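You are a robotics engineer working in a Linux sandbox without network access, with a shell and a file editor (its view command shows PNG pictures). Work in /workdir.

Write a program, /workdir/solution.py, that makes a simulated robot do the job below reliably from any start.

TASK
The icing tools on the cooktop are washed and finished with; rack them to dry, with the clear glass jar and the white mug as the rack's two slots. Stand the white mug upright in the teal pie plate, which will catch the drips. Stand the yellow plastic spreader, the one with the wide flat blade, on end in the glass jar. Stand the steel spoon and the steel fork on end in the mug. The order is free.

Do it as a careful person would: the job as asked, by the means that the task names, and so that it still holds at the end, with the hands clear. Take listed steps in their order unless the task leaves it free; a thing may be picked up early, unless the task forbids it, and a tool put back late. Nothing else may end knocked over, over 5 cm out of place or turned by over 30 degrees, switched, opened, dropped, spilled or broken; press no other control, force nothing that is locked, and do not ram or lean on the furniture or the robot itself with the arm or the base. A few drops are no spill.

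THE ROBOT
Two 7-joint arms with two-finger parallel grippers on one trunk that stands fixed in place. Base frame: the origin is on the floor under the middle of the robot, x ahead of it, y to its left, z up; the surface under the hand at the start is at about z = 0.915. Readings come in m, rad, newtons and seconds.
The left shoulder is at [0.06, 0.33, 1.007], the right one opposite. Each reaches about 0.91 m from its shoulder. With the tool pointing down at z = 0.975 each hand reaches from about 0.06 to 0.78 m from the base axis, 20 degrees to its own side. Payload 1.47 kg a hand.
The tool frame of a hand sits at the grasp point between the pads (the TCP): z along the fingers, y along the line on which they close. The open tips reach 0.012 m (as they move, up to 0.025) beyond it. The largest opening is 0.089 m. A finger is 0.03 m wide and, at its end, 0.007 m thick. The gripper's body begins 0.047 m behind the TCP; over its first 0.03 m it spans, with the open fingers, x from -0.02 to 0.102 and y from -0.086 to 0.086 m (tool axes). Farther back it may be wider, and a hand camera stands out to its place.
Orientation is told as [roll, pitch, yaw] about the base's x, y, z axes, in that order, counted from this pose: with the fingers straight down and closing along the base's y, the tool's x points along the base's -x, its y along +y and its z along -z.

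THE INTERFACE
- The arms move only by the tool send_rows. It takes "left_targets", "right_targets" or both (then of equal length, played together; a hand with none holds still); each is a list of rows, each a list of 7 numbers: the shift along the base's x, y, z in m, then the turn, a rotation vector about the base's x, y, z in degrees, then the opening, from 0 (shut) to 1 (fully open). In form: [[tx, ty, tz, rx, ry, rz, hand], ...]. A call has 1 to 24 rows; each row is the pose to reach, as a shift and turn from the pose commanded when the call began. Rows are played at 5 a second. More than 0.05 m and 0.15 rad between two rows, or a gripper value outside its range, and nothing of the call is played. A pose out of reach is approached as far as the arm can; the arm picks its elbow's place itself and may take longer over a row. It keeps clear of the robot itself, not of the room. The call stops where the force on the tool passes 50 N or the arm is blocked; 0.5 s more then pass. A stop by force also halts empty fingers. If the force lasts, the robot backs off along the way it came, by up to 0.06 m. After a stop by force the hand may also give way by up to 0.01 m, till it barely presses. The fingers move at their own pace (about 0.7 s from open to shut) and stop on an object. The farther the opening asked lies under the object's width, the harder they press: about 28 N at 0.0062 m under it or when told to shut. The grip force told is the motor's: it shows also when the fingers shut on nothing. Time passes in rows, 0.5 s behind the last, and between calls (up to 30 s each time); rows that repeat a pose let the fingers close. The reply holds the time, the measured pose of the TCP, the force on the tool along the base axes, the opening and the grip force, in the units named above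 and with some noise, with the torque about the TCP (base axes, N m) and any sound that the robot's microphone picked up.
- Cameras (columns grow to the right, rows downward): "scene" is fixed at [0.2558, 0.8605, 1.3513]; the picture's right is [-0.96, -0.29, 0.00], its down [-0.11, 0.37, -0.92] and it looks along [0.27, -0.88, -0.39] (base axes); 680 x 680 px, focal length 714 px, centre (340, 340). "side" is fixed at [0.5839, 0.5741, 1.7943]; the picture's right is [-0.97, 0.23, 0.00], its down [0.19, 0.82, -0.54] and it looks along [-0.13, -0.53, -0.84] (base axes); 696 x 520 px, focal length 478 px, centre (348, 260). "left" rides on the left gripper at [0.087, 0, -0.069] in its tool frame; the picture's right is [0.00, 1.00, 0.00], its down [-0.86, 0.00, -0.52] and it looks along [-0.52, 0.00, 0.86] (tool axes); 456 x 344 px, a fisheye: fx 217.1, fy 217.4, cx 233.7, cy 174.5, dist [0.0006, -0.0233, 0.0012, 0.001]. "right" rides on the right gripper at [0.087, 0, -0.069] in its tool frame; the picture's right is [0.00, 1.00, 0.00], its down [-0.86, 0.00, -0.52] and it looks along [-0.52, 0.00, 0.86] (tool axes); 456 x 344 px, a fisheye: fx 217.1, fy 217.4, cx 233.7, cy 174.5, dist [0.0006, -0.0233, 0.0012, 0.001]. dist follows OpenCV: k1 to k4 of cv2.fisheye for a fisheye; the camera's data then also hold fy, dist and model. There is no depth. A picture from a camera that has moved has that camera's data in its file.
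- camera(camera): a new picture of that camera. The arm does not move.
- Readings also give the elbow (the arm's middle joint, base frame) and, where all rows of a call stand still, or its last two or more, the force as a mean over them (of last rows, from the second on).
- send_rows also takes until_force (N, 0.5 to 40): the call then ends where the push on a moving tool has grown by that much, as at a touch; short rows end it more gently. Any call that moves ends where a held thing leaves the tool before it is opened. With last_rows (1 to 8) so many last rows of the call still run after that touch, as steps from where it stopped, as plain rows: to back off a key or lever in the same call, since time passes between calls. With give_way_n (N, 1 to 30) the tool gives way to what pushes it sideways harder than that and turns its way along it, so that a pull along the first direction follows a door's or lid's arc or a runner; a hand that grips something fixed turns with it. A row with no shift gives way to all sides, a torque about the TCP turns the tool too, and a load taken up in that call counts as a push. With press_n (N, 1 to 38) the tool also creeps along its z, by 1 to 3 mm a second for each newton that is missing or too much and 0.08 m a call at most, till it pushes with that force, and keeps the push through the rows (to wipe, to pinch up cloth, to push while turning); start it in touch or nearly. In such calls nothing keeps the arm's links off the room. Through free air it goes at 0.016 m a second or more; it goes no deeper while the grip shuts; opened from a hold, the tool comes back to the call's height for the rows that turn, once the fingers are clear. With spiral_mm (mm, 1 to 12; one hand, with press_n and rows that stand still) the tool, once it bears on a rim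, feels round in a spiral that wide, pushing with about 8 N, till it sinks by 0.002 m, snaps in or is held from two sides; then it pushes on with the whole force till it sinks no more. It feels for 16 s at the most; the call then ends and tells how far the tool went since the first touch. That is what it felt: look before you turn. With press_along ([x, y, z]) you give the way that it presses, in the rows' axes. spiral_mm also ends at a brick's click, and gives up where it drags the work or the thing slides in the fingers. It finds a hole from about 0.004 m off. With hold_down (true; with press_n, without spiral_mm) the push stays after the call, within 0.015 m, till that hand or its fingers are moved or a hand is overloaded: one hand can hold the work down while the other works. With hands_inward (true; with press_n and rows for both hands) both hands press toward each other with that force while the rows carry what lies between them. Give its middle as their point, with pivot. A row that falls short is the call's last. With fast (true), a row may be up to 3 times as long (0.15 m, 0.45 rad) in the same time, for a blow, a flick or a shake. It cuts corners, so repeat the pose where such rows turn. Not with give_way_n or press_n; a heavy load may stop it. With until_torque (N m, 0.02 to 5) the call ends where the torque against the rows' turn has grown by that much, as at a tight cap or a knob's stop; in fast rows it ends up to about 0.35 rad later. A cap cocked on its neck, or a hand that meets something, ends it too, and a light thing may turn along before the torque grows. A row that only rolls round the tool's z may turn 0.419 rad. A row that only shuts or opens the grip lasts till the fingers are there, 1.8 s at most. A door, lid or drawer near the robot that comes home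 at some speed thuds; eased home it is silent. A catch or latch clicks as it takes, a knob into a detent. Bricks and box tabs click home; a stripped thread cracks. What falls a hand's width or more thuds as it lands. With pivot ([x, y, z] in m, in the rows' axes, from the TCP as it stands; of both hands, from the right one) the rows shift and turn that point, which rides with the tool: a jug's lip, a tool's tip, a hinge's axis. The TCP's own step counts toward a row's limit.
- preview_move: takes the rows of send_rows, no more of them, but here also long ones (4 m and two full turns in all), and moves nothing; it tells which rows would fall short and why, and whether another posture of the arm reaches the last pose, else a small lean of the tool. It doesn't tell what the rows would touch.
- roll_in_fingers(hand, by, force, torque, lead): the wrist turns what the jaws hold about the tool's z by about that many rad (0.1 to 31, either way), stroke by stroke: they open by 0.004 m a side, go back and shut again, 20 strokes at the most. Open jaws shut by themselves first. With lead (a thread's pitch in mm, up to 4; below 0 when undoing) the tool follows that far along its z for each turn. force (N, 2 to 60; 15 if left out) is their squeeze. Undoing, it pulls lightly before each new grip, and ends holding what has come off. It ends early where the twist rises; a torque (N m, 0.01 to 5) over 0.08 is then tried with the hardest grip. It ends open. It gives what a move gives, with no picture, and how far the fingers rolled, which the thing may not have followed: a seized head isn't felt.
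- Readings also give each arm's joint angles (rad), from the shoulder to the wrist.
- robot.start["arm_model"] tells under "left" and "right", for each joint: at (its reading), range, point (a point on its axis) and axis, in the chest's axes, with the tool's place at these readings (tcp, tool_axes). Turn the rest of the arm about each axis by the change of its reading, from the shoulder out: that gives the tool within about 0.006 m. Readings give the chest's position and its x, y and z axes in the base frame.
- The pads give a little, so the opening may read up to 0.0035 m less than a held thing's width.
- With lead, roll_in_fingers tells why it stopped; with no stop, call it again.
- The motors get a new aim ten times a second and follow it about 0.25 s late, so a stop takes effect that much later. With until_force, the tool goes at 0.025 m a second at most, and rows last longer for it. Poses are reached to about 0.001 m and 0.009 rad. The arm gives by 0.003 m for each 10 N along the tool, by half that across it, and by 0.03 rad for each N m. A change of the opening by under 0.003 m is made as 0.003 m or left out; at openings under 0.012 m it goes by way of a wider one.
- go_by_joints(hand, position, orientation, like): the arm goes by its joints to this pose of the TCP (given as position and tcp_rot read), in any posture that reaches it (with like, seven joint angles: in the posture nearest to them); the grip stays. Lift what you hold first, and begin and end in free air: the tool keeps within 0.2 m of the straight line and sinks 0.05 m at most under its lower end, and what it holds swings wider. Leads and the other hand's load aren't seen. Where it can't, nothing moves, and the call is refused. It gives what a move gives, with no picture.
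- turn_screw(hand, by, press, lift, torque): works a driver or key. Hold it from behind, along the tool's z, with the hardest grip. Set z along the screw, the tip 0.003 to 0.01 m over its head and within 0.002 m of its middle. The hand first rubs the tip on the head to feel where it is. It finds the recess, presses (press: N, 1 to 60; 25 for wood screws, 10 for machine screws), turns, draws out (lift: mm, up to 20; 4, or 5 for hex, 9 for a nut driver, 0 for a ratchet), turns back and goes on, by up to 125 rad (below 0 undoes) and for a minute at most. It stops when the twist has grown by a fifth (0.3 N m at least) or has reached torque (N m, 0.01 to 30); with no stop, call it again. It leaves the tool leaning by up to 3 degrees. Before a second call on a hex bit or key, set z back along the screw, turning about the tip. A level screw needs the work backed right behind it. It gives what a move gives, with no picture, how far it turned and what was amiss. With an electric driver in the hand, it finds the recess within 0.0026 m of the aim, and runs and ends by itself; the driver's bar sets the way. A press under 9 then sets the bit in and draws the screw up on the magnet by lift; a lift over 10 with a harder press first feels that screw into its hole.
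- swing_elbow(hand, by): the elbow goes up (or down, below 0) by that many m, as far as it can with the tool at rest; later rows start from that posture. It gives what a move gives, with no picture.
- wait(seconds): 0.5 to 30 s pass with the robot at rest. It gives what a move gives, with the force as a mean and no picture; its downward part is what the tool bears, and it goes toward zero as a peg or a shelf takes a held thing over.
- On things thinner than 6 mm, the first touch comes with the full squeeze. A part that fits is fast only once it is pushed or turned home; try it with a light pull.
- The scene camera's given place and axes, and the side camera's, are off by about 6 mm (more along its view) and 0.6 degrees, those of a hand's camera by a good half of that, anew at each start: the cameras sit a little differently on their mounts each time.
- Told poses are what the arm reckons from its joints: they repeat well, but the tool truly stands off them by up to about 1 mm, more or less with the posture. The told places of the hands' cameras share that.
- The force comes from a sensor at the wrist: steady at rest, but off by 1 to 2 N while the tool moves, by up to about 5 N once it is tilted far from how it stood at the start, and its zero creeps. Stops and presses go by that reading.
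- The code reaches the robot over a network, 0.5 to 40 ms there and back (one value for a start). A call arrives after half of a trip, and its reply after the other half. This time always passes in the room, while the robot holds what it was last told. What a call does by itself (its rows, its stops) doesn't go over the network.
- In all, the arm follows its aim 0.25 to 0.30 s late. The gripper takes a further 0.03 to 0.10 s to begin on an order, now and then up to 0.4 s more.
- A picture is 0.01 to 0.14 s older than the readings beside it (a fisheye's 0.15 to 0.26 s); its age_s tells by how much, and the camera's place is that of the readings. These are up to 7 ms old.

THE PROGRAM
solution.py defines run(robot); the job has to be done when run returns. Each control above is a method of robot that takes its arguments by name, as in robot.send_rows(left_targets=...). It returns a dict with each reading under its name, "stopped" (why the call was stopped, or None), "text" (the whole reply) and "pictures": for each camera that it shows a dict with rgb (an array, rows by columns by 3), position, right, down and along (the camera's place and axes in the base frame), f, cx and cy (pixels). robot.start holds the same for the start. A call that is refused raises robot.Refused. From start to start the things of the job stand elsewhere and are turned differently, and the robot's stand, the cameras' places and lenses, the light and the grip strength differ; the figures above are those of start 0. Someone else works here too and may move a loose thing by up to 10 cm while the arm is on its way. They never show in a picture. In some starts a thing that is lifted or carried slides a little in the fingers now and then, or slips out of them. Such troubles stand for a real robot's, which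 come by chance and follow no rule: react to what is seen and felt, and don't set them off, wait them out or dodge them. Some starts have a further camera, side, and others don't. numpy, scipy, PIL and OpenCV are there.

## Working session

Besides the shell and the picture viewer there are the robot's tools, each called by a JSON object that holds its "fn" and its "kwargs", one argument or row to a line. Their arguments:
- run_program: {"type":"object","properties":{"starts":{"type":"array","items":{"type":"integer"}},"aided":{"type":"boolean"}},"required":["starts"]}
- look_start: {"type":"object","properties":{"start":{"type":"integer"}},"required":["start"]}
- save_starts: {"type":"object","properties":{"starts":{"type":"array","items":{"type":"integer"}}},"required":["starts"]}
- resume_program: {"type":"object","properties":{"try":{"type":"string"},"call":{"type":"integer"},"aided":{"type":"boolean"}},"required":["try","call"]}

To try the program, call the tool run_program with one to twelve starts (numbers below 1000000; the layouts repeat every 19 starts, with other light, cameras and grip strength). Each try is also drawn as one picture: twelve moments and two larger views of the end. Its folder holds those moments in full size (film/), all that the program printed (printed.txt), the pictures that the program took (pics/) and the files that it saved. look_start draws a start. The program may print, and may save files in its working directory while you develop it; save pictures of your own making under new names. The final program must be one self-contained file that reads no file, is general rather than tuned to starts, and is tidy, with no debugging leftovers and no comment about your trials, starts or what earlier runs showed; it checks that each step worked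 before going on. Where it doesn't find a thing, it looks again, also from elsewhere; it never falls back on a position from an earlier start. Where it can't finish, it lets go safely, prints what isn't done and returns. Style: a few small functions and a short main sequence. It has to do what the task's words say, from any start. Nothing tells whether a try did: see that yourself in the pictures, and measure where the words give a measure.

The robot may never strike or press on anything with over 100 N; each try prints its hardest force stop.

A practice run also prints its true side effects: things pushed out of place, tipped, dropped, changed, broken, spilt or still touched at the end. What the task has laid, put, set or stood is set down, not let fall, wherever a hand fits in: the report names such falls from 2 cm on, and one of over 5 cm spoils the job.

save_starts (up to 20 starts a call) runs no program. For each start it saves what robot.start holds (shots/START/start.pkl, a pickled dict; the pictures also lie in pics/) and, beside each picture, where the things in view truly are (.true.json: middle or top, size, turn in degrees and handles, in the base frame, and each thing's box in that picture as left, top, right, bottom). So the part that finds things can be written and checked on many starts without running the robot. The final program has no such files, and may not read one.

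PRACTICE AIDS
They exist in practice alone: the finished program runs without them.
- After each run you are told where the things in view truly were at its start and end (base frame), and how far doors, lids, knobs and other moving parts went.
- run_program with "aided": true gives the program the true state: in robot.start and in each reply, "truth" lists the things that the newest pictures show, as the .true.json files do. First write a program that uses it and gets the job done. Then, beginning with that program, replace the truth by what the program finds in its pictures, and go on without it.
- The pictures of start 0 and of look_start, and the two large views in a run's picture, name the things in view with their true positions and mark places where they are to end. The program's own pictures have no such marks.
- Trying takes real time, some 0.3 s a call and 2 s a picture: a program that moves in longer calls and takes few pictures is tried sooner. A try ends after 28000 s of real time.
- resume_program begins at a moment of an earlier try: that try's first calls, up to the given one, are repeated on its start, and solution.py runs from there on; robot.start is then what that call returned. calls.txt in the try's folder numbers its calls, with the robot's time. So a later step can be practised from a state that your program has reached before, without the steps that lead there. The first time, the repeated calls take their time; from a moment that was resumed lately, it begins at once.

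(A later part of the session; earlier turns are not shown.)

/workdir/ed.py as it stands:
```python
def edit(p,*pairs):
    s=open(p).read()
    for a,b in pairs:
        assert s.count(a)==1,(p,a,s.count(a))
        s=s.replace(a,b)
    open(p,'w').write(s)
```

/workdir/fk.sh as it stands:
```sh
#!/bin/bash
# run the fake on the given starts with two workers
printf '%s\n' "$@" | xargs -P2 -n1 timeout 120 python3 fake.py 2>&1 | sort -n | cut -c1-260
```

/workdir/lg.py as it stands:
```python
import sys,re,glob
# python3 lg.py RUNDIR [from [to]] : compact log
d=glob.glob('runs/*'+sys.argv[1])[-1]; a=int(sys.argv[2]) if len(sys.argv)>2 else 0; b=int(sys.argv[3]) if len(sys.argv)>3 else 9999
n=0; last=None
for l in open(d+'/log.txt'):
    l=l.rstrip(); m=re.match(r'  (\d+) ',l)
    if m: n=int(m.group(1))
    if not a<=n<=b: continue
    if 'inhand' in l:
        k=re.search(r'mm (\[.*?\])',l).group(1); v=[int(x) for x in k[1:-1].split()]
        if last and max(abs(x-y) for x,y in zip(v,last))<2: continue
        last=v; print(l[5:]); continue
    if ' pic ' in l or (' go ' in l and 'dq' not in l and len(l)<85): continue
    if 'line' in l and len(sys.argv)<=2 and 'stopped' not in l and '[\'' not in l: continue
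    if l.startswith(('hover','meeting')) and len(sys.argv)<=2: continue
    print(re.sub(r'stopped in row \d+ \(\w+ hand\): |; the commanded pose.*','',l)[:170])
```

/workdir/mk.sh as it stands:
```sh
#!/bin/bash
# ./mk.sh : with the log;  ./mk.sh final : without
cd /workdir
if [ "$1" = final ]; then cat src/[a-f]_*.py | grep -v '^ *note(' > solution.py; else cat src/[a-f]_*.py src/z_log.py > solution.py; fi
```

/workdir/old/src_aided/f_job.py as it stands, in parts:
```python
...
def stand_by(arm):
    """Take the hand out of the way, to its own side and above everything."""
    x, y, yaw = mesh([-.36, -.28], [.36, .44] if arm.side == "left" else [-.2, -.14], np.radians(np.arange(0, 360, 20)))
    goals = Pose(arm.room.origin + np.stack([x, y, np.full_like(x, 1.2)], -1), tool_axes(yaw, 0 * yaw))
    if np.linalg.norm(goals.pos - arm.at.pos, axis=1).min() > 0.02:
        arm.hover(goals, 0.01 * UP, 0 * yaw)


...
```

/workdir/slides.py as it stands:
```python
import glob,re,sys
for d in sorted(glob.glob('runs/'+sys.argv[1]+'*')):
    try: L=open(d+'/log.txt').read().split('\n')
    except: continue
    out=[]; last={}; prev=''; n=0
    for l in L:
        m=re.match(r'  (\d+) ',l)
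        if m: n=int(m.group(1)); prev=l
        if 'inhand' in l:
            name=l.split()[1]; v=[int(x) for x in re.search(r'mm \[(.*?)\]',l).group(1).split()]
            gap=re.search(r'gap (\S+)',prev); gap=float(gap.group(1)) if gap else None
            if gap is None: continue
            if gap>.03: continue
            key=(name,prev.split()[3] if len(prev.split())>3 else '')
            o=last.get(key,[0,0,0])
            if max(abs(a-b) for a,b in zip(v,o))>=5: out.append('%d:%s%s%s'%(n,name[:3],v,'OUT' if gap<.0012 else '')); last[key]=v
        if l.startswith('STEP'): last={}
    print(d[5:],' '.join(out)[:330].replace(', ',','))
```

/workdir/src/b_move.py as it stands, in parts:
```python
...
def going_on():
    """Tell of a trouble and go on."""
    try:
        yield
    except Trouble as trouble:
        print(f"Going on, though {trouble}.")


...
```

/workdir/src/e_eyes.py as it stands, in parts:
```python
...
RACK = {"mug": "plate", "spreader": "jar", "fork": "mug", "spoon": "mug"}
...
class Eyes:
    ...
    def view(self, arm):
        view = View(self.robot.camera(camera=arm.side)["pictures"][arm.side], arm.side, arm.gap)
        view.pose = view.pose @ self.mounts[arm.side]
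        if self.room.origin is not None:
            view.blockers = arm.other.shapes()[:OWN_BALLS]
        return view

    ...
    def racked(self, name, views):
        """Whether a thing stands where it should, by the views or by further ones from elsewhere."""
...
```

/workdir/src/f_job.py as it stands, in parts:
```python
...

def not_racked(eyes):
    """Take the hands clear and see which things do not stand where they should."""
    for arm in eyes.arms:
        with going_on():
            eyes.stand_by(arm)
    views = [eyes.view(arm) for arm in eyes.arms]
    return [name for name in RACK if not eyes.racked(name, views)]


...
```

View /workdir/runs/014_start33/film.png

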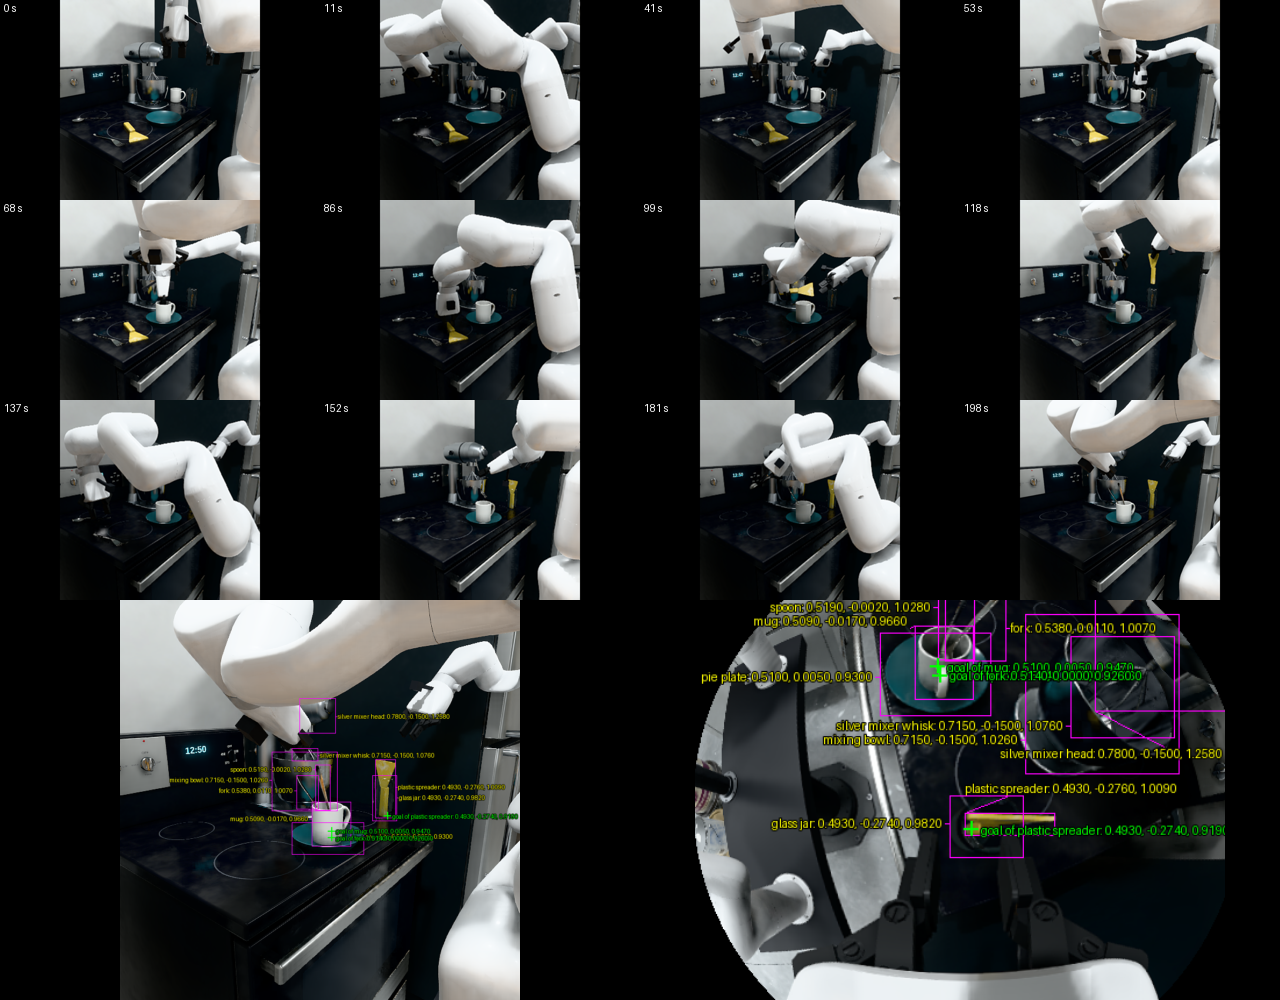

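```bash
cd /workdir && python3 - <<'E'
from ed import edit
edit('src/f_job.py',
('''def not_racked(eyes):
    """Take the hands clear and see which things do not stand where they should."""
    for arm in eyes.arms:
        with going_on():
            eyes.stand_by(arm)
    views = [eyes.view(arm) for arm in eyes.arms]
    return [name for name in RACK if not eyes.racked(name, views)]
''','''def hands_clear(eyes):
    for arm in eyes.arms:
        with going_on():
            eyes.stand_by(arm)


def not_racked(eyes):
    """See which things do not stand where they should, and leave the hands clear."""
    hands_clear(eyes)
    views = [eyes.view(arm) for arm in eyes.arms]
    undone = [name for name in RACK if not eyes.racked(name, views)]
    hands_clear(eyes)
    return undone
'''))
E
./mk.sh && ./fk.sh 4 | head -3
```

```text
4 None  sim 193 cpu 9 lifts 5 minclear 0.015 high 1.18 1.23 1.15 1.13 []
```

{"fn": "run_program", "kwargs": {
  "starts": [1001,1002,1003,1004,1005,1006,1007,1008,1009,1010,1011,1012],
  "aided": true
}}

```text
start 1001: the program ran to its end; ended at 197 s after 129 calls; force stops 0; side effects: none; picture: runs/015_start1001/film.png
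truly, at the start (base frame, m): mug middle [0.552, -0.332, 0.962], turned -177.0 degrees; pie plate middle [0.46, 0.005, 0.93], turned -90.0 degrees; plastic spreader middle [0.55, 0.191, 0.923], turned -5.0 degrees; cream jar top [0.499, -0.165, 0.919], turned 106.0 degrees; spoon middle [0.819, 0.107, 0.924], turned -115.0 degrees; mug range top [0.57, -0.331, 0.922], turned -177.0 degrees; fork middle [0.481, 0.304, 0.926], turned 170.0 degrees; glass jar middle [0.499, -0.165, 0.982], turned 106.0 degrees; silver mixer whisk middle [0.665, -0.15, 1.076], turned to -0.0 degrees (shut 0.0, open 360.0); mixing bowl middle [0.665, -0.15, 1.026], turned -90.0 degrees; silver mixer head middle [0.73, -0.15, 1.258], turned to -0.0 degrees (shut 0.0, open 50.0); silver mixer speed dial middle [0.77, -0.075, 1.26], turned to 0.0 degrees (shut 0.0, open 120.0); stand mixer middle [0.72, -0.15, 1.052], turned -90.0 degrees
truly, at the end (base frame, m): mug middle [0.449, -0.005, 0.966], turned -145.0 degrees; pie plate middle [0.46, 0.005, 0.93], turned -90.0 degrees; plastic spreader middle [0.502, -0.166, 1.009], turned -39.0 degrees; cream jar top [0.502, -0.168, 0.919], turned 106.0 degrees; spoon middle [0.449, -0.011, 1.018], turned 33.0 degrees; mug range top [0.464, 0.006, 0.926], turned -145.0 degrees; fork middle [0.445, -0.014, 1.008], turned 47.0 degrees; glass jar middle [0.502, -0.168, 0.982], turned 106.0 degrees; silver mixer whisk middle [0.665, -0.15, 1.076], turned to -0.0 degrees (shut 0.0, open 360.0); mixing bowl middle [0.665, -0.15, 1.026], turned -90.0 degrees; silver mixer head middle [0.73, -0.15, 1.258], turned to -0.0 degrees (shut 0.0, open 50.0)
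truly, parts that move: silver mixer whisk turns from 0 (shut) to 360 (open) degrees: -0 at the start, -0 to -0 on the way, -0 at the end; silver mixer head turns from 0 (shut) to 50 (open) degrees: -0 at the start, -0 to -0 on the way, -0 at the end; silver mixer speed dial turns from 0 (shut) to 120 (open) degrees: 0 at the start, 0 to 0 on the way, 0 at the end; front left burner knob turns from 0 (shut) to 270 (open) degrees: 0 at the start, 0 to 0 on the way, 0 at the end; back left burner knob turns from 0 (shut) to 270 (open) degrees: 0 at the start, 0 to 0 on the way, 0 at the end; back right burner knob turns from 0 (shut) to 270 (open) degrees: 0 at the start, 0 to 0 on the way, 0 at the end; front right burner knob turns from 0 (shut) to 270 (open) degrees: 0 at the start, 0 to 0 on the way, 0 at the end; oven door turns from 0 (shut) to 88 (open) degrees: -0 at the start, -0 to -0 on the way, -0 at the end

start 1002: the program ran to its end; ended at 193 s after 129 calls; force stops 0; side effects: none; picture: runs/015_start1002/film.png
truly, at the start (base frame, m): mug middle [0.65, -0.363, 0.962], turned -171.0 degrees; pie plate middle [0.51, 0.005, 0.93], turned -90.0 degrees; plastic spreader middle [0.548, 0.194, 0.923], turned 155.0 degrees; cream jar top [0.495, -0.275, 0.919], turned 63.0 degrees; spoon middle [0.816, 0.224, 0.924], turned 63.0 degrees; mug range top [0.668, -0.36, 0.922], turned -171.0 degrees; fork middle [0.564, 0.305, 0.926], turned -175.0 degrees; glass jar middle [0.495, -0.275, 0.982], turned 63.0 degrees; silver mixer whisk middle [0.715, -0.15, 1.076], turned to -0.0 degrees (shut 0.0, open 360.0); mixing bowl middle [0.715, -0.15, 1.026], turned -90.0 degrees; silver mixer head middle [0.78, -0.15, 1.258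], turned to -0.0 degrees (shut 0.0, open 50.0)
truly, at the end (base frame, m): mug middle [0.499, 0.001, 0.966], turned -146.0 degrees; pie plate middle [0.51, 0.005, 0.93], turned -90.0 degrees; plastic spreader middle [0.495, -0.276, 1.009], turned 175.0 degrees; cream jar top [0.495, -0.274, 0.919], turned 64.0 degrees; spoon middle [0.506, -0.007, 1.009], turned 83.0 degrees; mug range top [0.514, 0.011, 0.926], turned -146.0 degrees; fork middle [0.502, -0.013, 1.007], turned 59.0 degrees; glass jar middle [0.495, -0.274, 0.982], turned 64.0 degrees; silver mixer whisk middle [0.715, -0.15, 1.076], turned to -0.0 degrees (shut 0.0, open 360.0); mixing bowl middle [0.715, -0.15, 1.026], turned -90.0 degrees; silver mixer head middle [0.78, -0.15, 1.258], turned to -0.0 degrees (shut 0.0, open 50.0)
truly, parts that move: silver mixer whisk turns from 0 (shut) to 360 (open) degrees: -0 at the start, -0 to -0 on the way, -0 at the end; silver mixer head turns from 0 (shut) to 50 (open) degrees: -0 at the start, -0 to -0 on the way, -0 at the end; front left burner knob turns from 0 (shut) to 270 (open) degrees: 0 at the start, 0 to 0 on the way, 0 at the end; silver mixer speed dial turns from 0 (shut) to 120 (open) degrees: 0 at the start, 0 to 0 on the way, 0 at the end; back left burner knob turns from 0 (shut) to 270 (open) degrees: 0 at the start, 0 to 0 on the way, 0 at the end; back right burner knob turns from 0 (shut) to 270 (open) degrees: 0 at the start, 0 to 0 on the way, 0 at the end; front right burner knob turns from 0 (shut) to 270 (open) degrees: 0 at the start, 0 to 0 on the way, 0 at the end; oven dial turns from 0 (shut) to 280 (open) degrees: 0 at the start, 0 to 0 on the way, 0 at the end

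start 1003: the program ran to its end; ended at 202 s after 131 calls; force stops 0; side effects: none; picture: runs/015_start1003/film.png
truly, at the start (base frame, m): mug middle [0.513, -0.297, 0.962], turned 99.0 degrees; pie plate middle [0.46, 0.055, 0.93], turned -90.0 degrees; plastic spreader middle [0.431, 0.235, 0.923], turned 5.0 degrees; cream jar top [0.441, -0.118, 0.919], turned 32.0 degrees; spoon middle [0.696, 0.119, 0.924], turned 35.0 degrees; mug range top [0.516, -0.315, 0.922], turned 99.0 degrees; fork middle [0.661, 0.389, 0.926], turned -165.0 degrees; glass jar middle [0.441, -0.118, 0.982], turned 32.0 degrees; silver mixer whisk middle [0.665, -0.1, 1.076], turned to -0.0 degrees (shut 0.0, open 360.0); mixing bowl middle [0.665, -0.1, 1.026], turned -90.0 degrees; silver mixer head middle [0.73, -0.1, 1.258], turned to -0.0 degrees (shut 0.0, open 50.0); silver mixer speed dial middle [0.77, -0.025, 1.26], turned to 0.0 degrees (shut 0.0, open 120.0)
truly, at the end (base frame, m): mug middle [0.443, 0.058, 0.966], turned 169.0 degrees; pie plate middle [0.46, 0.055, 0.93], turned -90.0 degrees; plastic spreader middle [0.441, -0.119, 1.009], turned 132.0 degrees; cream jar top [0.441, -0.118, 0.919], turned 32.0 degrees; spoon middle [0.442, 0.043, 1.008], turned 37.0 degrees; mug range top [0.461, 0.055, 0.926], turned 169.0 degrees; fork middle [0.44, 0.039, 1.007], turned 36.0 degrees; glass jar middle [0.441, -0.118, 0.982], turned 32.0 degrees; silver mixer whisk middle [0.665, -0.1, 1.076], turned to -0.0 degrees (shut 0.0, open 360.0); mixing bowl middle [0.665, -0.1, 1.026], turned -90.0 degrees; silver mixer head middle [0.73, -0.1, 1.258], turned to -0.0 degrees (shut 0.0, open 50.0); silver mixer speed dial middle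 [0.77, -0.025, 1.26], turned to 0.0 degrees (shut 0.0, open 120.0)
truly, parts that move: silver mixer whisk turns from 0 (shut) to 360 (open) degrees: -0 at the start, -0 to -0 on the way, -0 at the end; silver mixer head turns from 0 (shut) to 50 (open) degrees: -0 at the start, -0 to -0 on the way, -0 at the end; silver mixer speed dial turns from 0 (shut) to 120 (open) degrees: 0 at the start, 0 to 0 on the way, 0 at the end; front left burner knob turns from 0 (shut) to 270 (open) degrees: 0 at the start, 0 to 0 on the way, 0 at the end; back left burner knob turns from 0 (shut) to 270 (open) degrees: 0 at the start, 0 to 0 on the way, 0 at the end; back right burner knob turns from 0 (shut) to 270 (open) degrees: 0 at the start, 0 to 0 on the way, 0 at the end; front right burner knob turns from 0 (shut) to 270 (open) degrees: 0 at the start, 0 to 0 on the way, 0 at the end; oven dial turns from 0 (shut) to 280 (open) degrees: 0 at the start, 0 to 0 on the way, 0 at the end

start 1004: the program ran to its end; ended at 633 s after 373 calls; force stops 0; side effects: none; picture: runs/015_start1004/film.png
truly, at the start (base frame, m): mug middle [0.684, -0.338, 0.962], turned 143.0 degrees; pie plate middle [0.46, 0.005, 0.93], turned -90.0 degrees; plastic spreader middle [0.436, 0.26, 0.923], turned 85.0 degrees; cream jar top [0.496, -0.167, 0.919], turned -136.0 degrees; spoon middle [0.701, 0.075, 0.924], turned -88.0 degrees; mug range top [0.698, -0.349, 0.922], turned 143.0 degrees; fork middle [0.728, 0.284, 0.926], turned -122.0 degrees; glass jar middle [0.496, -0.167, 0.982], turned -136.0 degrees; silver mixer whisk middle [0.665, -0.15, 1.076], turned to -0.0 degrees (shut 0.0, open 360.0); mixing bowl middle [0.665, -0.15, 1.026],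 turned -90.0 degrees; silver mixer head middle [0.73, -0.15, 1.258], turned to -0.0 degrees (shut 0.0, open 50.0)
truly, at the end (base frame, m): mug middle [0.445, -0.002, 0.966], turned -156.0 degrees; pie plate middle [0.46, 0.005, 0.93], turned -90.0 degrees; plastic spreader middle [0.499, -0.168, 1.009], turned 65.0 degrees; cream jar top [0.496, -0.166, 0.919], turned -136.0 degrees; spoon middle [0.44, -0.009, 1.007], turned 12.0 degrees; mug range top [0.462, 0.006, 0.926], turned -156.0 degrees; fork middle [0.432, -0.002, 1.013], turned 6.0 degrees; glass jar middle [0.496, -0.166, 0.982], turned -136.0 degrees; silver mixer whisk middle [0.665, -0.15, 1.076], turned to -0.0 degrees (shut 0.0, open 360.0); mixing bowl middle [0.665, -0.15, 1.026], turned -90.0 degrees; silver mixer head middle [0.73, -0.15, 1.258], turned to -0.0 degrees (shut 0.0, open 50.0)
truly, parts that move: silver mixer whisk turns from 0 (shut) to 360 (open) degrees: -0 at the start, -0 to -0 on the way, -0 at the end; silver mixer head turns from 0 (shut) to 50 (open) degrees: -0 at the start, -0 to -0 on the way, -0 at the end; silver mixer speed dial turns from 0 (shut) to 120 (open) degrees: 0 at the start, 0 to 0 on the way, 0 at the end; front left burner knob turns from 0 (shut) to 270 (open) degrees: 0 at the start, 0 to 0 on the way, 0 at the end; oven dial turns from 0 (shut) to 280 (open) degrees: 0 at the start, 0 to 0 on the way, 0 at the end; back left burner knob turns from 0 (shut) to 270 (open) degrees: 0 at the start, 0 to 0 on the way, 0 at the end; back right burner knob turns from 0 (shut) to 270 (open) degrees: 0 at the start, 0 to 0 on the way, 0 at the end; front right burner knob turns from 0 (shut) to 270 (open) degrees: 0 at the start, 0 to 0 on the way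, 0 at the end
With the fork: the fork is not between the fingers.
With the spoon: the spoon slipped out.
With the spoon: the spoon does not go into the mug.
With the spoon: the spoon does not go into the mug.
With the spoon: the spoon does not go into the mug.
With the spoon: the spoon does not go into the mug.
With the spoon: the spoon does not go into the mug.
With the spoon: the spoon slipped out.
With the spoon: the spoon is not to be found.

start 1005: the program ran to its end; ended at 237 s after 158 calls; force stops 0; side effects: none; picture: runs/015_start1005/film.png
truly, at the start (base frame, m): mug middle [0.578, -0.344, 0.962], turned -57.0 degrees; pie plate middle [0.381, -0.03, 0.93], turned 177.0 degrees; plastic spreader middle [0.673, 0.199, 0.923], turned 168.0 degrees; cream jar top [0.4, -0.205, 0.919], turned -90.0 degrees; spoon middle [0.819, 0.165, 0.924], turned -83.0 degrees; mug range top [0.568, -0.329, 0.922], turned -57.0 degrees; fork middle [0.639, 0.307, 0.926], turned -175.0 degrees; glass jar middle [0.4, -0.205, 0.982], turned -90.0 degrees; silver mixer whisk middle [0.615, -0.15, 1.076], turned to -0.0 degrees (shut 0.0, open 360.0); mixing bowl middle [0.615, -0.15, 1.026], turned -90.0 degrees; silver mixer head middle [0.68, -0.15, 1.258], turned to -0.0 degrees (shut 0.0, open 50.0); silver mixer speed dial middle [0.72, -0.075, 1.26], turned to 0.0 degrees (shut 0.0, open 120.0); stand mixer middle [0.67, -0.15, 1.052], turned -90.0 degrees
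truly, at the end (base frame, m): mug middle [0.4, -0.032, 0.966], turned 6.0 degrees; pie plate middle [0.381, -0.03, 0.93], turned 177.0 degrees; plastic spreader middle [0.402, -0.205, 1.009], turned 159.0 degrees; cream jar top [0.401, -0.203, 0.919], turned -87.0 degrees; spoon middle [0.36, -0.052, 1.004], turned 43.0 degrees; mug range top [0.382, -0.034, 0.926], turned 6.0 degrees; fork middle [0.367, -0.055, 1.007], turned 52.0 degrees; glass jar middle [0.401, -0.203, 0.982], turned -87.0 degrees; silver mixer whisk middle [0.615, -0.15, 1.076], turned to -0.0 degrees (shut 0.0, open 360.0); mixing bowl middle [0.615, -0.15, 1.026], turned -90.0 degrees; silver mixer head middle [0.68, -0.15, 1.258], turned to -0.0 degrees (shut 0.0, open 50.0); silver mixer speed dial middle [0.72, -0.075, 1.26], turned to 0.0 degrees (shut 0.0, open 120.0)
truly, parts that move: silver mixer whisk turns from 0 (shut) to 360 (open) degrees: -0 at the start, -0 to -0 on the way, -0 at the end; silver mixer head turns from 0 (shut) to 50 (open) degrees: -0 at the start, -0 to -0 on the way, -0 at the end; silver mixer speed dial turns from 0 (shut) to 120 (open) degrees: 0 at the start, 0 to 0 on the way, 0 at the end; front left burner knob turns from 0 (shut) to 270 (open) degrees: 0 at the start, 0 to 0 on the way, 0 at the end; back left burner knob turns from 0 (shut) to 270 (open) degrees: 0 at the start, 0 to 0 on the way, 0 at the end; oven dial turns from 0 (shut) to 280 (open) degrees: 0 at the start, 0 to 0 on the way, 0 at the end; back right burner knob turns from 0 (shut) to 270 (open) degrees: 0 at the start, 0 to 0 on the way, 0 at the end; front right burner knob turns from 0 (shut) to 270 (open) degrees: 0 at the start, 0 to 0 on the way, 0 at the end
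With the spreader: the spreader is not between the fingers.
With the spoon: the spoon slipped out.

start 1006: the program ran to its end; ended at 242 s after 157 calls; force stops 0; side effects: none; picture: runs/015_start1006/film.png
truly, at the start (base frame, m): mug middle [0.498, -0.393, 0.962], turned -46.0 degrees; pie plate middle [0.51, -0.045, 0.93], turned -90.0 degrees; plastic spreader middle [0.762, -0.009, 0.923], turned 163.0 degrees; cream jar top [0.487, -0.2, 0.919], turned 48.0 degrees; spoon middle [0.759, 0.193, 0.924], turned -74.0 degrees; mug range top [0.486, -0.38, 0.922], turned -46.0 degrees; fork middle [0.527, 0.285, 0.926], turned -11.0 degrees; glass jar middle [0.487, -0.2, 0.982], turned 48.0 degrees; silver mixer whisk middle [0.715, -0.2, 1.076], turned to -0.0 degrees (shut 0.0, open 360.0); mixing bowl middle [0.715, -0.2, 1.026], turned -90.0 degrees; silver mixer head middle [0.78, -0.2, 1.258], turned to -0.0 degrees (shut 0.0, open 50.0)
truly, at the end (base frame, m): mug middle [0.529, -0.029, 0.966], turned 28.0 degrees; pie plate middle [0.51, -0.045, 0.93], turned -90.0 degrees; plastic spreader middle [0.486, -0.2, 1.009], turned 148.0 degrees; cream jar top [0.485, -0.201, 0.919], turned 49.0 degrees; spoon middle [0.517, -0.048, 1.024], turned 76.0 degrees; mug range top [0.513, -0.037, 0.926], turned 28.0 degrees; fork middle [0.518, -0.063, 1.007], turned 100.0 degrees; glass jar middle [0.485, -0.201, 0.982], turned 49.0 degrees; silver mixer whisk middle [0.715, -0.2, 1.076], turned to -0.0 degrees (shut 0.0, open 360.0); silver mixer head middle [0.78, -0.2, 1.258], turned to -0.0 degrees (shut 0.0, open 50.0); mixing bowl middle [0.715, -0.2, 1.026], turned -90.0 degrees
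truly, parts that move: silver mixer whisk turns from 0 (shut) to 360 (open) degrees: -0 at the start, -0 to -0 on the way, -0 at the end; silver mixer head turns from 0 (shut) to 50 (open) degrees: -0 at the start, -0 to -0 on the way, -0 at the end; silver mixer speed dial turns from 0 (shut) to 120 (open) degrees: 0 at the start, 0 to 0 on the way, 0 at the end; front left burner knob turns from 0 (shut) to 270 (open) degrees: 0 at the start, 0 to 0 on the way, 0 at the end; back left burner knob turns from 0 (shut) to 270 (open) degrees: 0 at the start, 0 to 0 on the way, 0 at the end; back right burner knob turns from 0 (shut) to 270 (open) degrees: 0 at the start, 0 to 0 on the way, 0 at the end; front right burner knob turns from 0 (shut) to 270 (open) degrees: 0 at the start, 0 to 0 on the way, 0 at the end; oven dial turns from 0 (shut) to 280 (open) degrees: 0 at the start, 0 to 0 on the way, 0 at the end
With the fork: the fork slipped out.

start 1007: the program ran to its end; ended at 205 s after 135 calls; force stops 0; side effects: none; picture: runs/015_start1007/film.png
truly, at the start (base frame, m): mug middle [0.451, -0.273, 0.962], turned -153.0 degrees; pie plate middle [0.46, 0.055, 0.93], turned -90.0 degrees; plastic spreader middle [0.663, 0.081, 0.923], turned 177.0 degrees; cream jar top [0.445, -0.109, 0.919], turned -170.0 degrees; spoon middle [0.699, 0.312, 0.924], turned -99.0 degrees; mug range top [0.467, -0.265, 0.922], turned -153.0 degrees; fork middle [0.556, 0.33, 0.926], turned 41.0 degrees; glass jar middle [0.445, -0.109, 0.982], turned -170.0 degrees; silver mixer whisk middle [0.665, -0.1, 1.076], turned to -0.0 degrees (shut 0.0, open 360.0); mixing bowl middle [0.665, -0.1, 1.026], turned -90.0 degrees; silver mixer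 head middle [0.73, -0.1, 1.258], turned to -0.0 degrees (shut 0.0, open 50.0); silver mixer speed dial middle [0.77, -0.025, 1.26], turned to 0.0 degrees (shut 0.0, open 120.0)
truly, at the end (base frame, m): mug middle [0.458, 0.036, 0.966], turned -95.0 degrees; pie plate middle [0.46, 0.055, 0.93], turned -90.0 degrees; plastic spreader middle [0.446, -0.11, 1.009], turned 174.0 degrees; cream jar top [0.445, -0.109, 0.919], turned -169.0 degrees; spoon middle [0.463, 0.025, 1.004], turned 96.0 degrees; mug range top [0.459, 0.054, 0.926], turned -95.0 degrees; fork middle [0.469, 0.029, 1.007], turned 110.0 degrees; glass jar middle [0.445, -0.109, 0.982], turned -169.0 degrees; silver mixer whisk middle [0.665, -0.1, 1.076], turned to -0.0 degrees (shut 0.0, open 360.0); mixing bowl middle [0.665, -0.1, 1.026], turned -90.0 degrees; silver mixer head middle [0.73, -0.1, 1.258], turned to -0.0 degrees (shut 0.0, open 50.0); silver mixer speed dial middle [0.77, -0.025, 1.26], turned to 0.0 degrees (shut 0.0, open 120.0)
truly, parts that move: silver mixer whisk turns from 0 (shut) to 360 (open) degrees: -0 at the start, -0 to -0 on the way, -0 at the end; silver mixer head turns from 0 (shut) to 50 (open) degrees: -0 at the start, -0 to -0 on the way, -0 at the end; silver mixer speed dial turns from 0 (shut) to 120 (open) degrees: 0 at the start, 0 to 0 on the way, 0 at the end; front left burner knob turns from 0 (shut) to 270 (open) degrees: 0 at the start, 0 to 0 on the way, 0 at the end; oven dial turns from 0 (shut) to 280 (open) degrees: 0 at the start, 0 to 0 on the way, 0 at the end; back left burner knob turns from 0 (shut) to 270 (open) degrees: 0 at the start, 0 to 0 on the way, 0 at the end; oven door turns from 0 (shut) to 88 (open) degrees: -0 at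 the start, -0 to -0 on the way, -0 at the end; front right burner knob turns from 0 (shut) to 270 (open) degrees: 0 at the start, 0 to 0 on the way, 0 at the end
With the spreader: the spreader is not between the fingers.

start 1008: the program ran to its end; ended at 202 s after 133 calls; force stops 0; side effects: none; picture: runs/015_start1008/film.png
truly, at the start (base frame, m): mug middle [0.677, -0.301, 0.962], turned 173.0 degrees; pie plate middle [0.489, -0.006, 0.93], turned -169.0 degrees; plastic spreader middle [0.62, 0.163, 0.923], turned 6.0 degrees; cream jar top [0.5, -0.155, 0.919], turned -90.0 degrees; spoon middle [0.861, 0.253, 0.924], turned -7.0 degrees; mug range top [0.695, -0.303, 0.922], turned 173.0 degrees; fork middle [0.642, 0.353, 0.926], turned 152.0 degrees; glass jar middle [0.5, -0.155, 0.982], turned -90.0 degrees; silver mixer whisk middle [0.715, -0.1, 1.076], turned to -0.0 degrees (shut 0.0, open 360.0); mixing bowl middle [0.715, -0.1, 1.026], turned -90.0 degrees; silver mixer head middle [0.78, -0.1, 1.258], turned to -0.0 degrees (shut 0.0, open 50.0)
truly, at the end (base frame, m): mug middle [0.494, -0.023, 0.966], turned -93.0 degrees; pie plate middle [0.489, -0.006, 0.93], turned -169.0 degrees; plastic spreader middle [0.499, -0.155, 1.009], turned 69.0 degrees; cream jar top [0.499, -0.156, 0.919], turned -90.0 degrees; spoon middle [0.484, -0.032, 1.004], turned 69.0 degrees; mug range top [0.495, -0.006, 0.926], turned -93.0 degrees; fork middle [0.478, -0.026, 1.007], turned 50.0 degrees; glass jar middle [0.499, -0.156, 0.982], turned -90.0 degrees; silver mixer whisk middle [0.715, -0.1, 1.076], turned to -0.0 degrees (shut 0.0, open 360.0); mixing bowl middle [0.715, -0.1, 1.026], turned -90.0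 degrees; silver mixer head middle [0.78, -0.1, 1.258], turned to -0.0 degrees (shut 0.0, open 50.0)
truly, parts that move: silver mixer whisk turns from 0 (shut) to 360 (open) degrees: -0 at the start, -0 to -0 on the way, -0 at the end; silver mixer head turns from 0 (shut) to 50 (open) degrees: -0 at the start, -0 to -0 on the way, -0 at the end; silver mixer speed dial turns from 0 (shut) to 120 (open) degrees: 0 at the start, 0 to 0 on the way, 0 at the end; front left burner knob turns from 0 (shut) to 270 (open) degrees: 0 at the start, 0 to 0 on the way, 0 at the end; back left burner knob turns from 0 (shut) to 270 (open) degrees: 0 at the start, 0 to 0 on the way, 0 at the end; front right burner knob turns from 0 (shut) to 270 (open) degrees: 0 at the start, 0 to 0 on the way, 0 at the end; back right burner knob turns from 0 (shut) to 270 (open) degrees: 0 at the start, 0 to 0 on the way, 0 at the end; oven dial turns from 0 (shut) to 280 (open) degrees: 0 at the start, 0 to 0 on the way, 0 at the end

start 1009: the program ran to its end; ended at 295 s after 185 calls; force stops 0; side effects: none; picture: runs/015_start1009/film.png
truly, at the start (base frame, m): mug middle [0.578, -0.247, 0.962], turned 135.0 degrees; pie plate middle [0.56, 0.105, 0.93], turned -90.0 degrees; plastic spreader middle [0.84, 0.33, 0.923], turned -138.0 degrees; cream jar top [0.553, -0.058, 0.919], turned 147.0 degrees; spoon middle [0.766, 0.096, 0.924], turned 180.0 degrees; mug range top [0.591, -0.26, 0.922], turned 135.0 degrees; fork middle [0.628, 0.35, 0.926], turned 34.0 degrees; glass jar middle [0.553, -0.058, 0.982], turned 147.0 degrees; silver mixer whisk middle [0.765, -0.05, 1.076], turned to -0.0 degrees (shut 0.0, open 360.0); mixing bowl middle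 [0.765, -0.05, 1.026], turned -90.0 degrees
truly, at the end (base frame, m): mug middle [0.555, 0.091, 0.966], turned -119.0 degrees; pie plate middle [0.56, 0.105, 0.93], turned -90.0 degrees; plastic spreader middle [0.55, -0.058, 1.009], turned 11.0 degrees; cream jar top [0.55, -0.058, 0.919], turned 148.0 degrees; spoon middle [0.573, 0.079, 1.004], turned 112.0 degrees; mug range top [0.564, 0.107, 0.926], turned -119.0 degrees; fork middle [0.578, 0.085, 1.007], turned 124.0 degrees; glass jar middle [0.55, -0.058, 0.982], turned 148.0 degrees; silver mixer whisk middle [0.765, -0.05, 1.076], turned to -0.0 degrees (shut 0.0, open 360.0); mixing bowl middle [0.765, -0.05, 1.026], turned -90.0 degrees; silver mixer head middle [0.83, -0.05, 1.258], turned to -0.0 degrees (shut 0.0, open 50.0)
truly, parts that move: silver mixer whisk turns from 0 (shut) to 360 (open) degrees: -0 at the start, -0 to -0 on the way, -0 at the end; silver mixer head turns from 0 (shut) to 50 (open) degrees: -0 at the start, -0 to -0 on the way, -0 at the end; silver mixer speed dial turns from 0 (shut) to 120 (open) degrees: 0 at the start, 0 to 0 on the way, 0 at the end; front left burner knob turns from 0 (shut) to 270 (open) degrees: 0 at the start, 0 to 0 on the way, 0 at the end; back left burner knob turns from 0 (shut) to 270 (open) degrees: 0 at the start, 0 to 0 on the way, 0 at the end; back right burner knob turns from 0 (shut) to 270 (open) degrees: 0 at the start, 0 to 0 on the way, 0 at the end; front right burner knob turns from 0 (shut) to 270 (open) degrees: 0 at the start, 0 to 0 on the way, 0 at the end; oven door turns from 0 (shut) to 88 (open) degrees: -0 at the start, -0 to -0 on the way, -0 at the end
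With the spreader: the spreader slipped out.

start 1010: the program ran to its end; ended at 440 s after 234 calls; force stops 0; side effects: dessert spoon on the floor; picture: runs/015_start1010/film.png
truly, at the start (base frame, m): mug middle [0.46, -0.358, 0.962], turned -179.0 degrees; pie plate middle [0.36, 0.005, 0.93], turned -90.0 degrees; plastic spreader middle [0.6, 0.201, 0.923], turned 71.0 degrees; cream jar top [0.386, -0.182, 0.919], turned 152.0 degrees; spoon middle [0.752, 0.111, 0.924], turned 94.0 degrees; mug range top [0.478, -0.358, 0.922], turned -179.0 degrees; fork middle [0.426, 0.239, 0.926], turned 26.0 degrees; glass jar middle [0.386, -0.182, 0.982], turned 152.0 degrees; silver mixer whisk middle [0.565, -0.15, 1.076], turned to -0.0 degrees (shut 0.0, open 360.0); mixing bowl middle [0.565, -0.15, 1.026], turned -90.0 degrees; silver mixer head middle [0.63, -0.15, 1.258], turned to -0.0 degrees (shut 0.0, open 50.0); silver mixer speed dial middle [0.67, -0.075, 1.26], turned to 0.0 degrees (shut 0.0, open 120.0); stand mixer middle [0.62, -0.15, 1.052], turned -90.0 degrees
truly, at the end (base frame, m): mug middle [0.348, -0.007, 0.966], turned -141.0 degrees; pie plate middle [0.36, 0.005, 0.93], turned -90.0 degrees; plastic spreader middle [0.385, -0.185, 1.009], turned 51.0 degrees; cream jar top [0.384, -0.182, 0.919], turned 151.0 degrees; spoon middle [0.13, 0.451, 0.009], turned 137.0 degrees; mug range top [0.362, 0.004, 0.926], turned -141.0 degrees; fork middle [0.387, -0.006, 1.007], turned 158.0 degrees; glass jar middle [0.384, -0.182, 0.982], turned 151.0 degrees; silver mixer whisk middle [0.565, -0.15, 1.076], turned to -0.0 degrees (shut 0.0, open 360.0); silver mixer head middle [0.63, -0.15, 1.258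], turned to -0.0 degrees (shut 0.0, open 50.0); mixing bowl middle [0.565, -0.15, 1.026], turned -90.0 degrees
truly, parts that move: silver mixer whisk turns from 0 (shut) to 360 (open) degrees: -0 at the start, -0 to -0 on the way, -0 at the end; silver mixer head turns from 0 (shut) to 50 (open) degrees: -0 at the start, -0 to -0 on the way, -0 at the end; silver mixer speed dial turns from 0 (shut) to 120 (open) degrees: 0 at the start, 0 to 0 on the way, 0 at the end; front left burner knob turns from 0 (shut) to 270 (open) degrees: 0 at the start, 0 to 0 on the way, 0 at the end; back left burner knob turns from 0 (shut) to 270 (open) degrees: 0 at the start, 0 to 0 on the way, 0 at the end; oven dial turns from 0 (shut) to 280 (open) degrees: 0 at the start, 0 to 0 on the way, 0 at the end; front right burner knob turns from 0 (shut) to 270 (open) degrees: 0 at the start, 0 to 0 on the way, 0 at the end; back right burner knob turns from 0 (shut) to 270 (open) degrees: 0 at the start, 0 to 0 on the way, 0 at the end
With the spreader: the spreader is not between the fingers.
With the spoon: the spoon slipped out.
With the spoon: the spoon is not to be found.
With the spoon: the spoon is not to be found.
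Not done: the spoon is not seen standing in the mug.

start 1011: the program ran to its end; ended at 203 s after 129 calls; force stops 0; side effects: none; picture: runs/015_start1011/film.png
truly, at the start (base frame, m): mug middle [0.551, -0.305, 0.962], turned -178.0 degrees; pie plate middle [0.56, 0.005, 0.93], turned -90.0 degrees; plastic spreader middle [0.608, 0.227, 0.923], turned 173.0 degrees; cream jar top [0.581, -0.151, 0.919], turned 168.0 degrees; spoon middle [0.836, 0.139, 0.924], turned 52.0 degrees; mug range top [0.569, -0.304, 0.922], turned -178.0 degrees; fork middle [0.558, 0.314, 0.926], turned -178.0 degrees; glass jar middle [0.581, -0.151, 0.982], turned 168.0 degrees; silver mixer whisk middle [0.765, -0.15, 1.076], turned to -0.0 degrees (shut 0.0, open 360.0)
truly, at the end (base frame, m): mug middle [0.559, -0.017, 0.966], turned -87.0 degrees; pie plate middle [0.56, 0.005, 0.93], turned -90.0 degrees; plastic spreader middle [0.581, -0.154, 1.009], turned 163.0 degrees; cream jar top [0.58, -0.156, 0.919], turned 174.0 degrees; spoon middle [0.574, 0.013, 1.02], turned -130.0 degrees; mug range top [0.558, 0.001, 0.926], turned -87.0 degrees; fork middle [0.583, 0.012, 1.007], turned -156.0 degrees; glass jar middle [0.58, -0.156, 0.982], turned 174.0 degrees; silver mixer whisk middle [0.765, -0.15, 1.076], turned to -0.0 degrees (shut 0.0, open 360.0); mixing bowl middle [0.765, -0.15, 1.026], turned -90.0 degrees; silver mixer head middle [0.83, -0.15, 1.258], turned to -0.0 degrees (shut 0.0, open 50.0)
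truly, parts that move: silver mixer whisk turns from 0 (shut) to 360 (open) degrees: -0 at the start, -0 to -0 on the way, -0 at the end; silver mixer head turns from 0 (shut) to 50 (open) degrees: -0 at the start, -0 to -0 on the way, -0 at the end; silver mixer speed dial turns from 0 (shut) to 120 (open) degrees: 0 at the start, 0 to 0 on the way, 0 at the end; front left burner knob turns from 0 (shut) to 270 (open) degrees: 0 at the start, 0 to 0 on the way, 0 at the end; back left burner knob turns from 0 (shut) to 270 (open) degrees: 0 at the start, 0 to 0 on the way, 0 at the end; front right burner knob turns from 0 (shut) to 270 (open) degrees: 0 at the start, 0 to 0 on the way, 0 at the end; back right burner knob turns from 0 (shut) to 270 (open) degrees: 0 at the start, 0 to 0 on the way, 0 at the end; oven dial turns from 0 (shut) to 280 (open) degrees: 0 at the start, 0 to 0 on the way, 0 at the end

start 1012: the program ran to its end; ended at 199 s after 126 calls; force stops 0; side effects: none; picture: runs/015_start1012/film.png
truly, at the start (base frame, m): mug middle [0.422, -0.337, 0.962], turned 112.0 degrees; pie plate middle [0.45, -0.024, 0.93], turned 92.0 degrees; plastic spreader middle [0.5, 0.17, 0.923], turned 0.0 degrees; cream jar top [0.494, -0.169, 0.919], turned 83.0 degrees; spoon middle [0.811, 0.115, 0.924], turned -4.0 degrees; mug range top [0.429, -0.354, 0.922], turned 112.0 degrees; fork middle [0.546, 0.326, 0.926], turned -23.0 degrees; glass jar middle [0.494, -0.169, 0.982], turned 83.0 degrees; silver mixer whisk middle [0.665, -0.15, 1.076], turned to -0.0 degrees (shut 0.0, open 360.0); mixing bowl middle [0.665, -0.15, 1.026], turned -90.0 degrees; silver mixer head middle [0.73, -0.15, 1.258], turned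 to -0.0 degrees (shut 0.0, open 50.0); silver mixer speed dial middle [0.77, -0.075, 1.26], turned to 0.0 degrees (shut 0.0, open 120.0)
truly, at the end (base frame, m): mug middle [0.437, -0.024, 0.966], turned 179.0 degrees; pie plate middle [0.45, -0.024, 0.93], turned 92.0 degrees; plastic spreader middle [0.494, -0.168, 1.009], turned 154.0 degrees; cream jar top [0.494, -0.168, 0.919], turned 83.0 degrees; spoon middle [0.476, -0.031, 1.008], turned 163.0 degrees; mug range top [0.455, -0.024, 0.926], turned 179.0 degrees; fork middle [0.481, -0.03, 1.007], turned 166.0 degrees; glass jar middle [0.494, -0.168, 0.982], turned 83.0 degrees; silver mixer whisk middle [0.665, -0.15, 1.076], turned to -0.0 degrees (shut 0.0, open 360.0); mixing bowl middle [0.665, -0.15, 1.026], turned -90.0 degrees; silver mixer head middle [0.73, -0.15, 1.258], turned to -0.0 degrees (shut 0.0, open 50.0)
truly, parts that move: silver mixer whisk turns from 0 (shut) to 360 (open) degrees: -0 at the start, -0 to -0 on the way, -0 at the end; silver mixer head turns from 0 (shut) to 50 (open) degrees: -0 at the start, -0 to -0 on the way, -0 at the end; silver mixer speed dial turns from 0 (shut) to 120 (open) degrees: 0 at the start, 0 to 0 on the way, 0 at the end; front left burner knob turns from 0 (shut) to 270 (open) degrees: 0 at the start, 0 to 0 on the way, 0 at the end; oven dial turns from 0 (shut) to 280 (open) degrees: 0 at the start, 0 to 0 on the way, 0 at the end; back left burner knob turns from 0 (shut) to 270 (open) degrees: 0 at the start, 0 to 0 on the way, 0 at the end; oven door turns from 0 (shut) to 88 (open) degrees: -0 at the start, -0 to -0 on the way, -0 at the end; front right burner knob turns from 0 (shut) to 270 (open) degrees: 0 at the start, 0 to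 0 on the way, 0 at the end
```

```bash
cd /workdir && python3 slides.py 015; n=$(awk '/STEP spoon/{print last; exit} /^  [0-9]+ /{last=$1}' runs/015_start1010/log.txt); python3 lg.py 015_start1010 $n $((n+50)) | grep -v "^find" | cut -c1-140
```

```text
015_start1001 
015_start1002 112:spo[4,-5,-4]
015_start1003 
015_start1004 127:spo[-44,0,69]OUT 146:spo[-5,0,0] 150:spo[-12,1,-5] 151:spo[-17,0,-6] 162:spo[-17,0,-6] 166:spo[-17,0,-6] 179:spo[-16,0,-6] 182:spo[-22,-1,-6] 193:spo[-20,0,-11] 206:spo[-15,0,-17] 214:spo[-15,0,-17] 218:spo[-15,0,-17] 233:spo[-13,0,-19] 235:spo[-13,0,-19] 254:spo[-10,0,-23] 268:spo[-20,0,-12] 
015_start1005 30:mug[1,2,6] 63:spr[-1,0,5] 78:spr[-6,1,6] 83:spr[-1,2,-1] 123:spo[-38,44,66]OUT
015_start1006 26:mug[-1,1,5] 51:spr[-2,-1,8] 62:spr[0,-1,0] 99:for[-60,2,49] 100:for[-70,-3,55]OUT 119:for[-6,0,-2] 141:spo[3,5,-4]
015_start1007 
015_start1008 
015_start1009 63:spr[-18,12,86]OUT 141:spo[5,10,-3] 146:spo[4,5,0] 165:spo[-3,2,-2]
015_start1010 97:spr[6,1,3] 110:spr[5,0,6] 114:spr[0,0,-1] 163:spo[3,-5,-5] 166:spo[23,91,255]OUT
015_start1011 108:spo[3,-5,-5]
015_start1012 59:spr[0,0,5] 64:spr[3,2,-1] 69:spr[-3,2,2]
standing fork 0.49
STEP spoon
hover left clear 0.021 cost 3.25 total 5.07 [ 0.18  0.9   0.26  0.59 -0.05  1.45 -0.66] 2
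  157 [251.9] line l [0.743 0.104 1.032] F [0.1, 0.9, 0.2] gap 0.055
follow spoon 0.29 [-0.002  0.001  0.   ]
  159 [252.7] line l [0.741 0.105 1.032] F [-0.1, 0.6, -0.5] gap 0.055
  160 [256.8] line l [0.75  0.092 0.944] F [0.4, 0.5, 0.3] gap 0.055
follow spoon 0.34 [-0.001 -0.     0.   ]
  162 [258.4] line l [0.75  0.092 0.945] F [0.7, 0.3, 2.2] gap 0.0027
      MOVED spoon [0.752, 0.111, 0.924] -> [0.744, 0.11, 0.929] yaw 94.0 114.0 tilt 88 [0.901, 0.958]
  163 [259.4] line l [0.75  0.093 0.963] F [0.3, 1.0, -0.5] gap 0.0027
 inhand spoon off(tool) mm [ 3 -5 -5] tilt 88 yaw 114.0 z [0.919, 0.976]
  164 [260.9] line l [0.742 0.105 1.032] F [0.4, 0.8, -0.6] gap 0.0027
hover left clear 0.020 cost 0.01 total 1.57 [ 0.89 -0.72  0.06  2.68 -2.3   0.6   2.42] 2
  166 [265.0] go l [0.454 0.315 1.19 ] F [-2.1, 4.4, 2.0] gap 0.0 dq 0.41 stopped (left hand): the held thing left the tool
 inhand spoon off(tool) mm [ 23  91 255] tilt 16 yaw -157.0 z [0.899, 0.94]
PRINT With the spoon: the spoon slipped out.
  167 [267.4] line l [0.455 0.316 1.193] F [-0.1, 1.0, -0.1] gap 0.03   ['heard: thud']
      MOVED spoon [0.532, 0.358, 0.919] -> [0.13, 0.451, 0.009] yaw -157.0 137.0 tilt 2 [-0.001, 0.018]
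  168 [268.1] line r [ 0.293 -0.298  1.202] F [0.8, 0.0, 0.0] gap 0.03
STEP spoon
hover left clear 0.050 cost -4.40 total -3.99 [ 0.05 -0.3  -0.19  1.8   0.24  1.75  2.36] 1
hover left clear 0.068 cost -4.28 total -3.94 [ 0.37 -0.12  0.25  1.7  -0.46  1.83  1.6 ] 1
hover right clear 0.024 cost -4.04 total -3.18 [-0.46 -0.88  0.52  2.2   0.38  1.39  0.05] 2
hover left clear 0.042 cost -4.50 total -4.30 [ 0.18 -0.15  0.07  1.75 -0.27  1.88  1.35] 1
hover left clear 0.044 cost -4.07 total -3.49 [ 0.28 -0.32 -0.    2.02 -0.23  1.14 -1.04] 1
hover right clear 0.051 cost -5.00 total -4.66 [-0.91 -0.49  0.61  1.85  0.66  1.36  1.06] 2
hover right clear 0.031 cost -4.23 total -3.82 [-1.08 -0.62  0.73  1.7   0.64  1.92  2.22] 1
hover left clear 0.088 cost -4.56 total -4.17 [ 0.35  0.15 -0.08  1.32  0.46  1.42 -0.85] 1
hover right clear 0.083 cost -4.09 total -3.80 [-1.06 -0.69  0.63  1.53  0.89  2.15  2.73] 1
hover right clear 0.042 cost -3.94 total -3.49 [-0.95 -0.3   0.6   1.87  0.68  1.48  1.16] 1
PRINT With the spoon: the spoon is not to be found.
  191 [338.4] line l [0.571 0.077 1.204] F [0.5, 0.5, 0.2] gap 0.03
  192 [339.1] line r [ 0.509 -0.318  1.148] F [0.5, 0.1, 0.0] gap 0.03
hover left clear 0.088 cost -4.98 total -4.11 [-0.39 -0.9  -0.12  2.28  0.76  1.99 -2.07] 1
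hover right clear 0.051 cost -4.84 total -4.11 [-0.64 -0.75  0.1   2.04  0.51  1.96 -1.61] 1
follow plate 0.11 [ 0.    -0.001  0.   ]
follow mug 0.18 [ 0.002 -0.001  0.   ]
standing spreader 0.21
standing fork 0.13
hover left clear 0.059 cost -4.86 total -4.36 [-0.34 -0.61  0.48  2.1   0.79  1.68 -2.03] 1
standing fork 0.44
hover left clear 0.088 cost -4.47 total -4.08 [-0.38 -0.91 -0.16  2.38  0.9   1.92 -2.25] 1
STEP spoon
hover left clear 0.029 cost -5.00 total -4.38 [-0.36 -0.27  0.18  1.9   0.22  1.54 -0.61] 1
```

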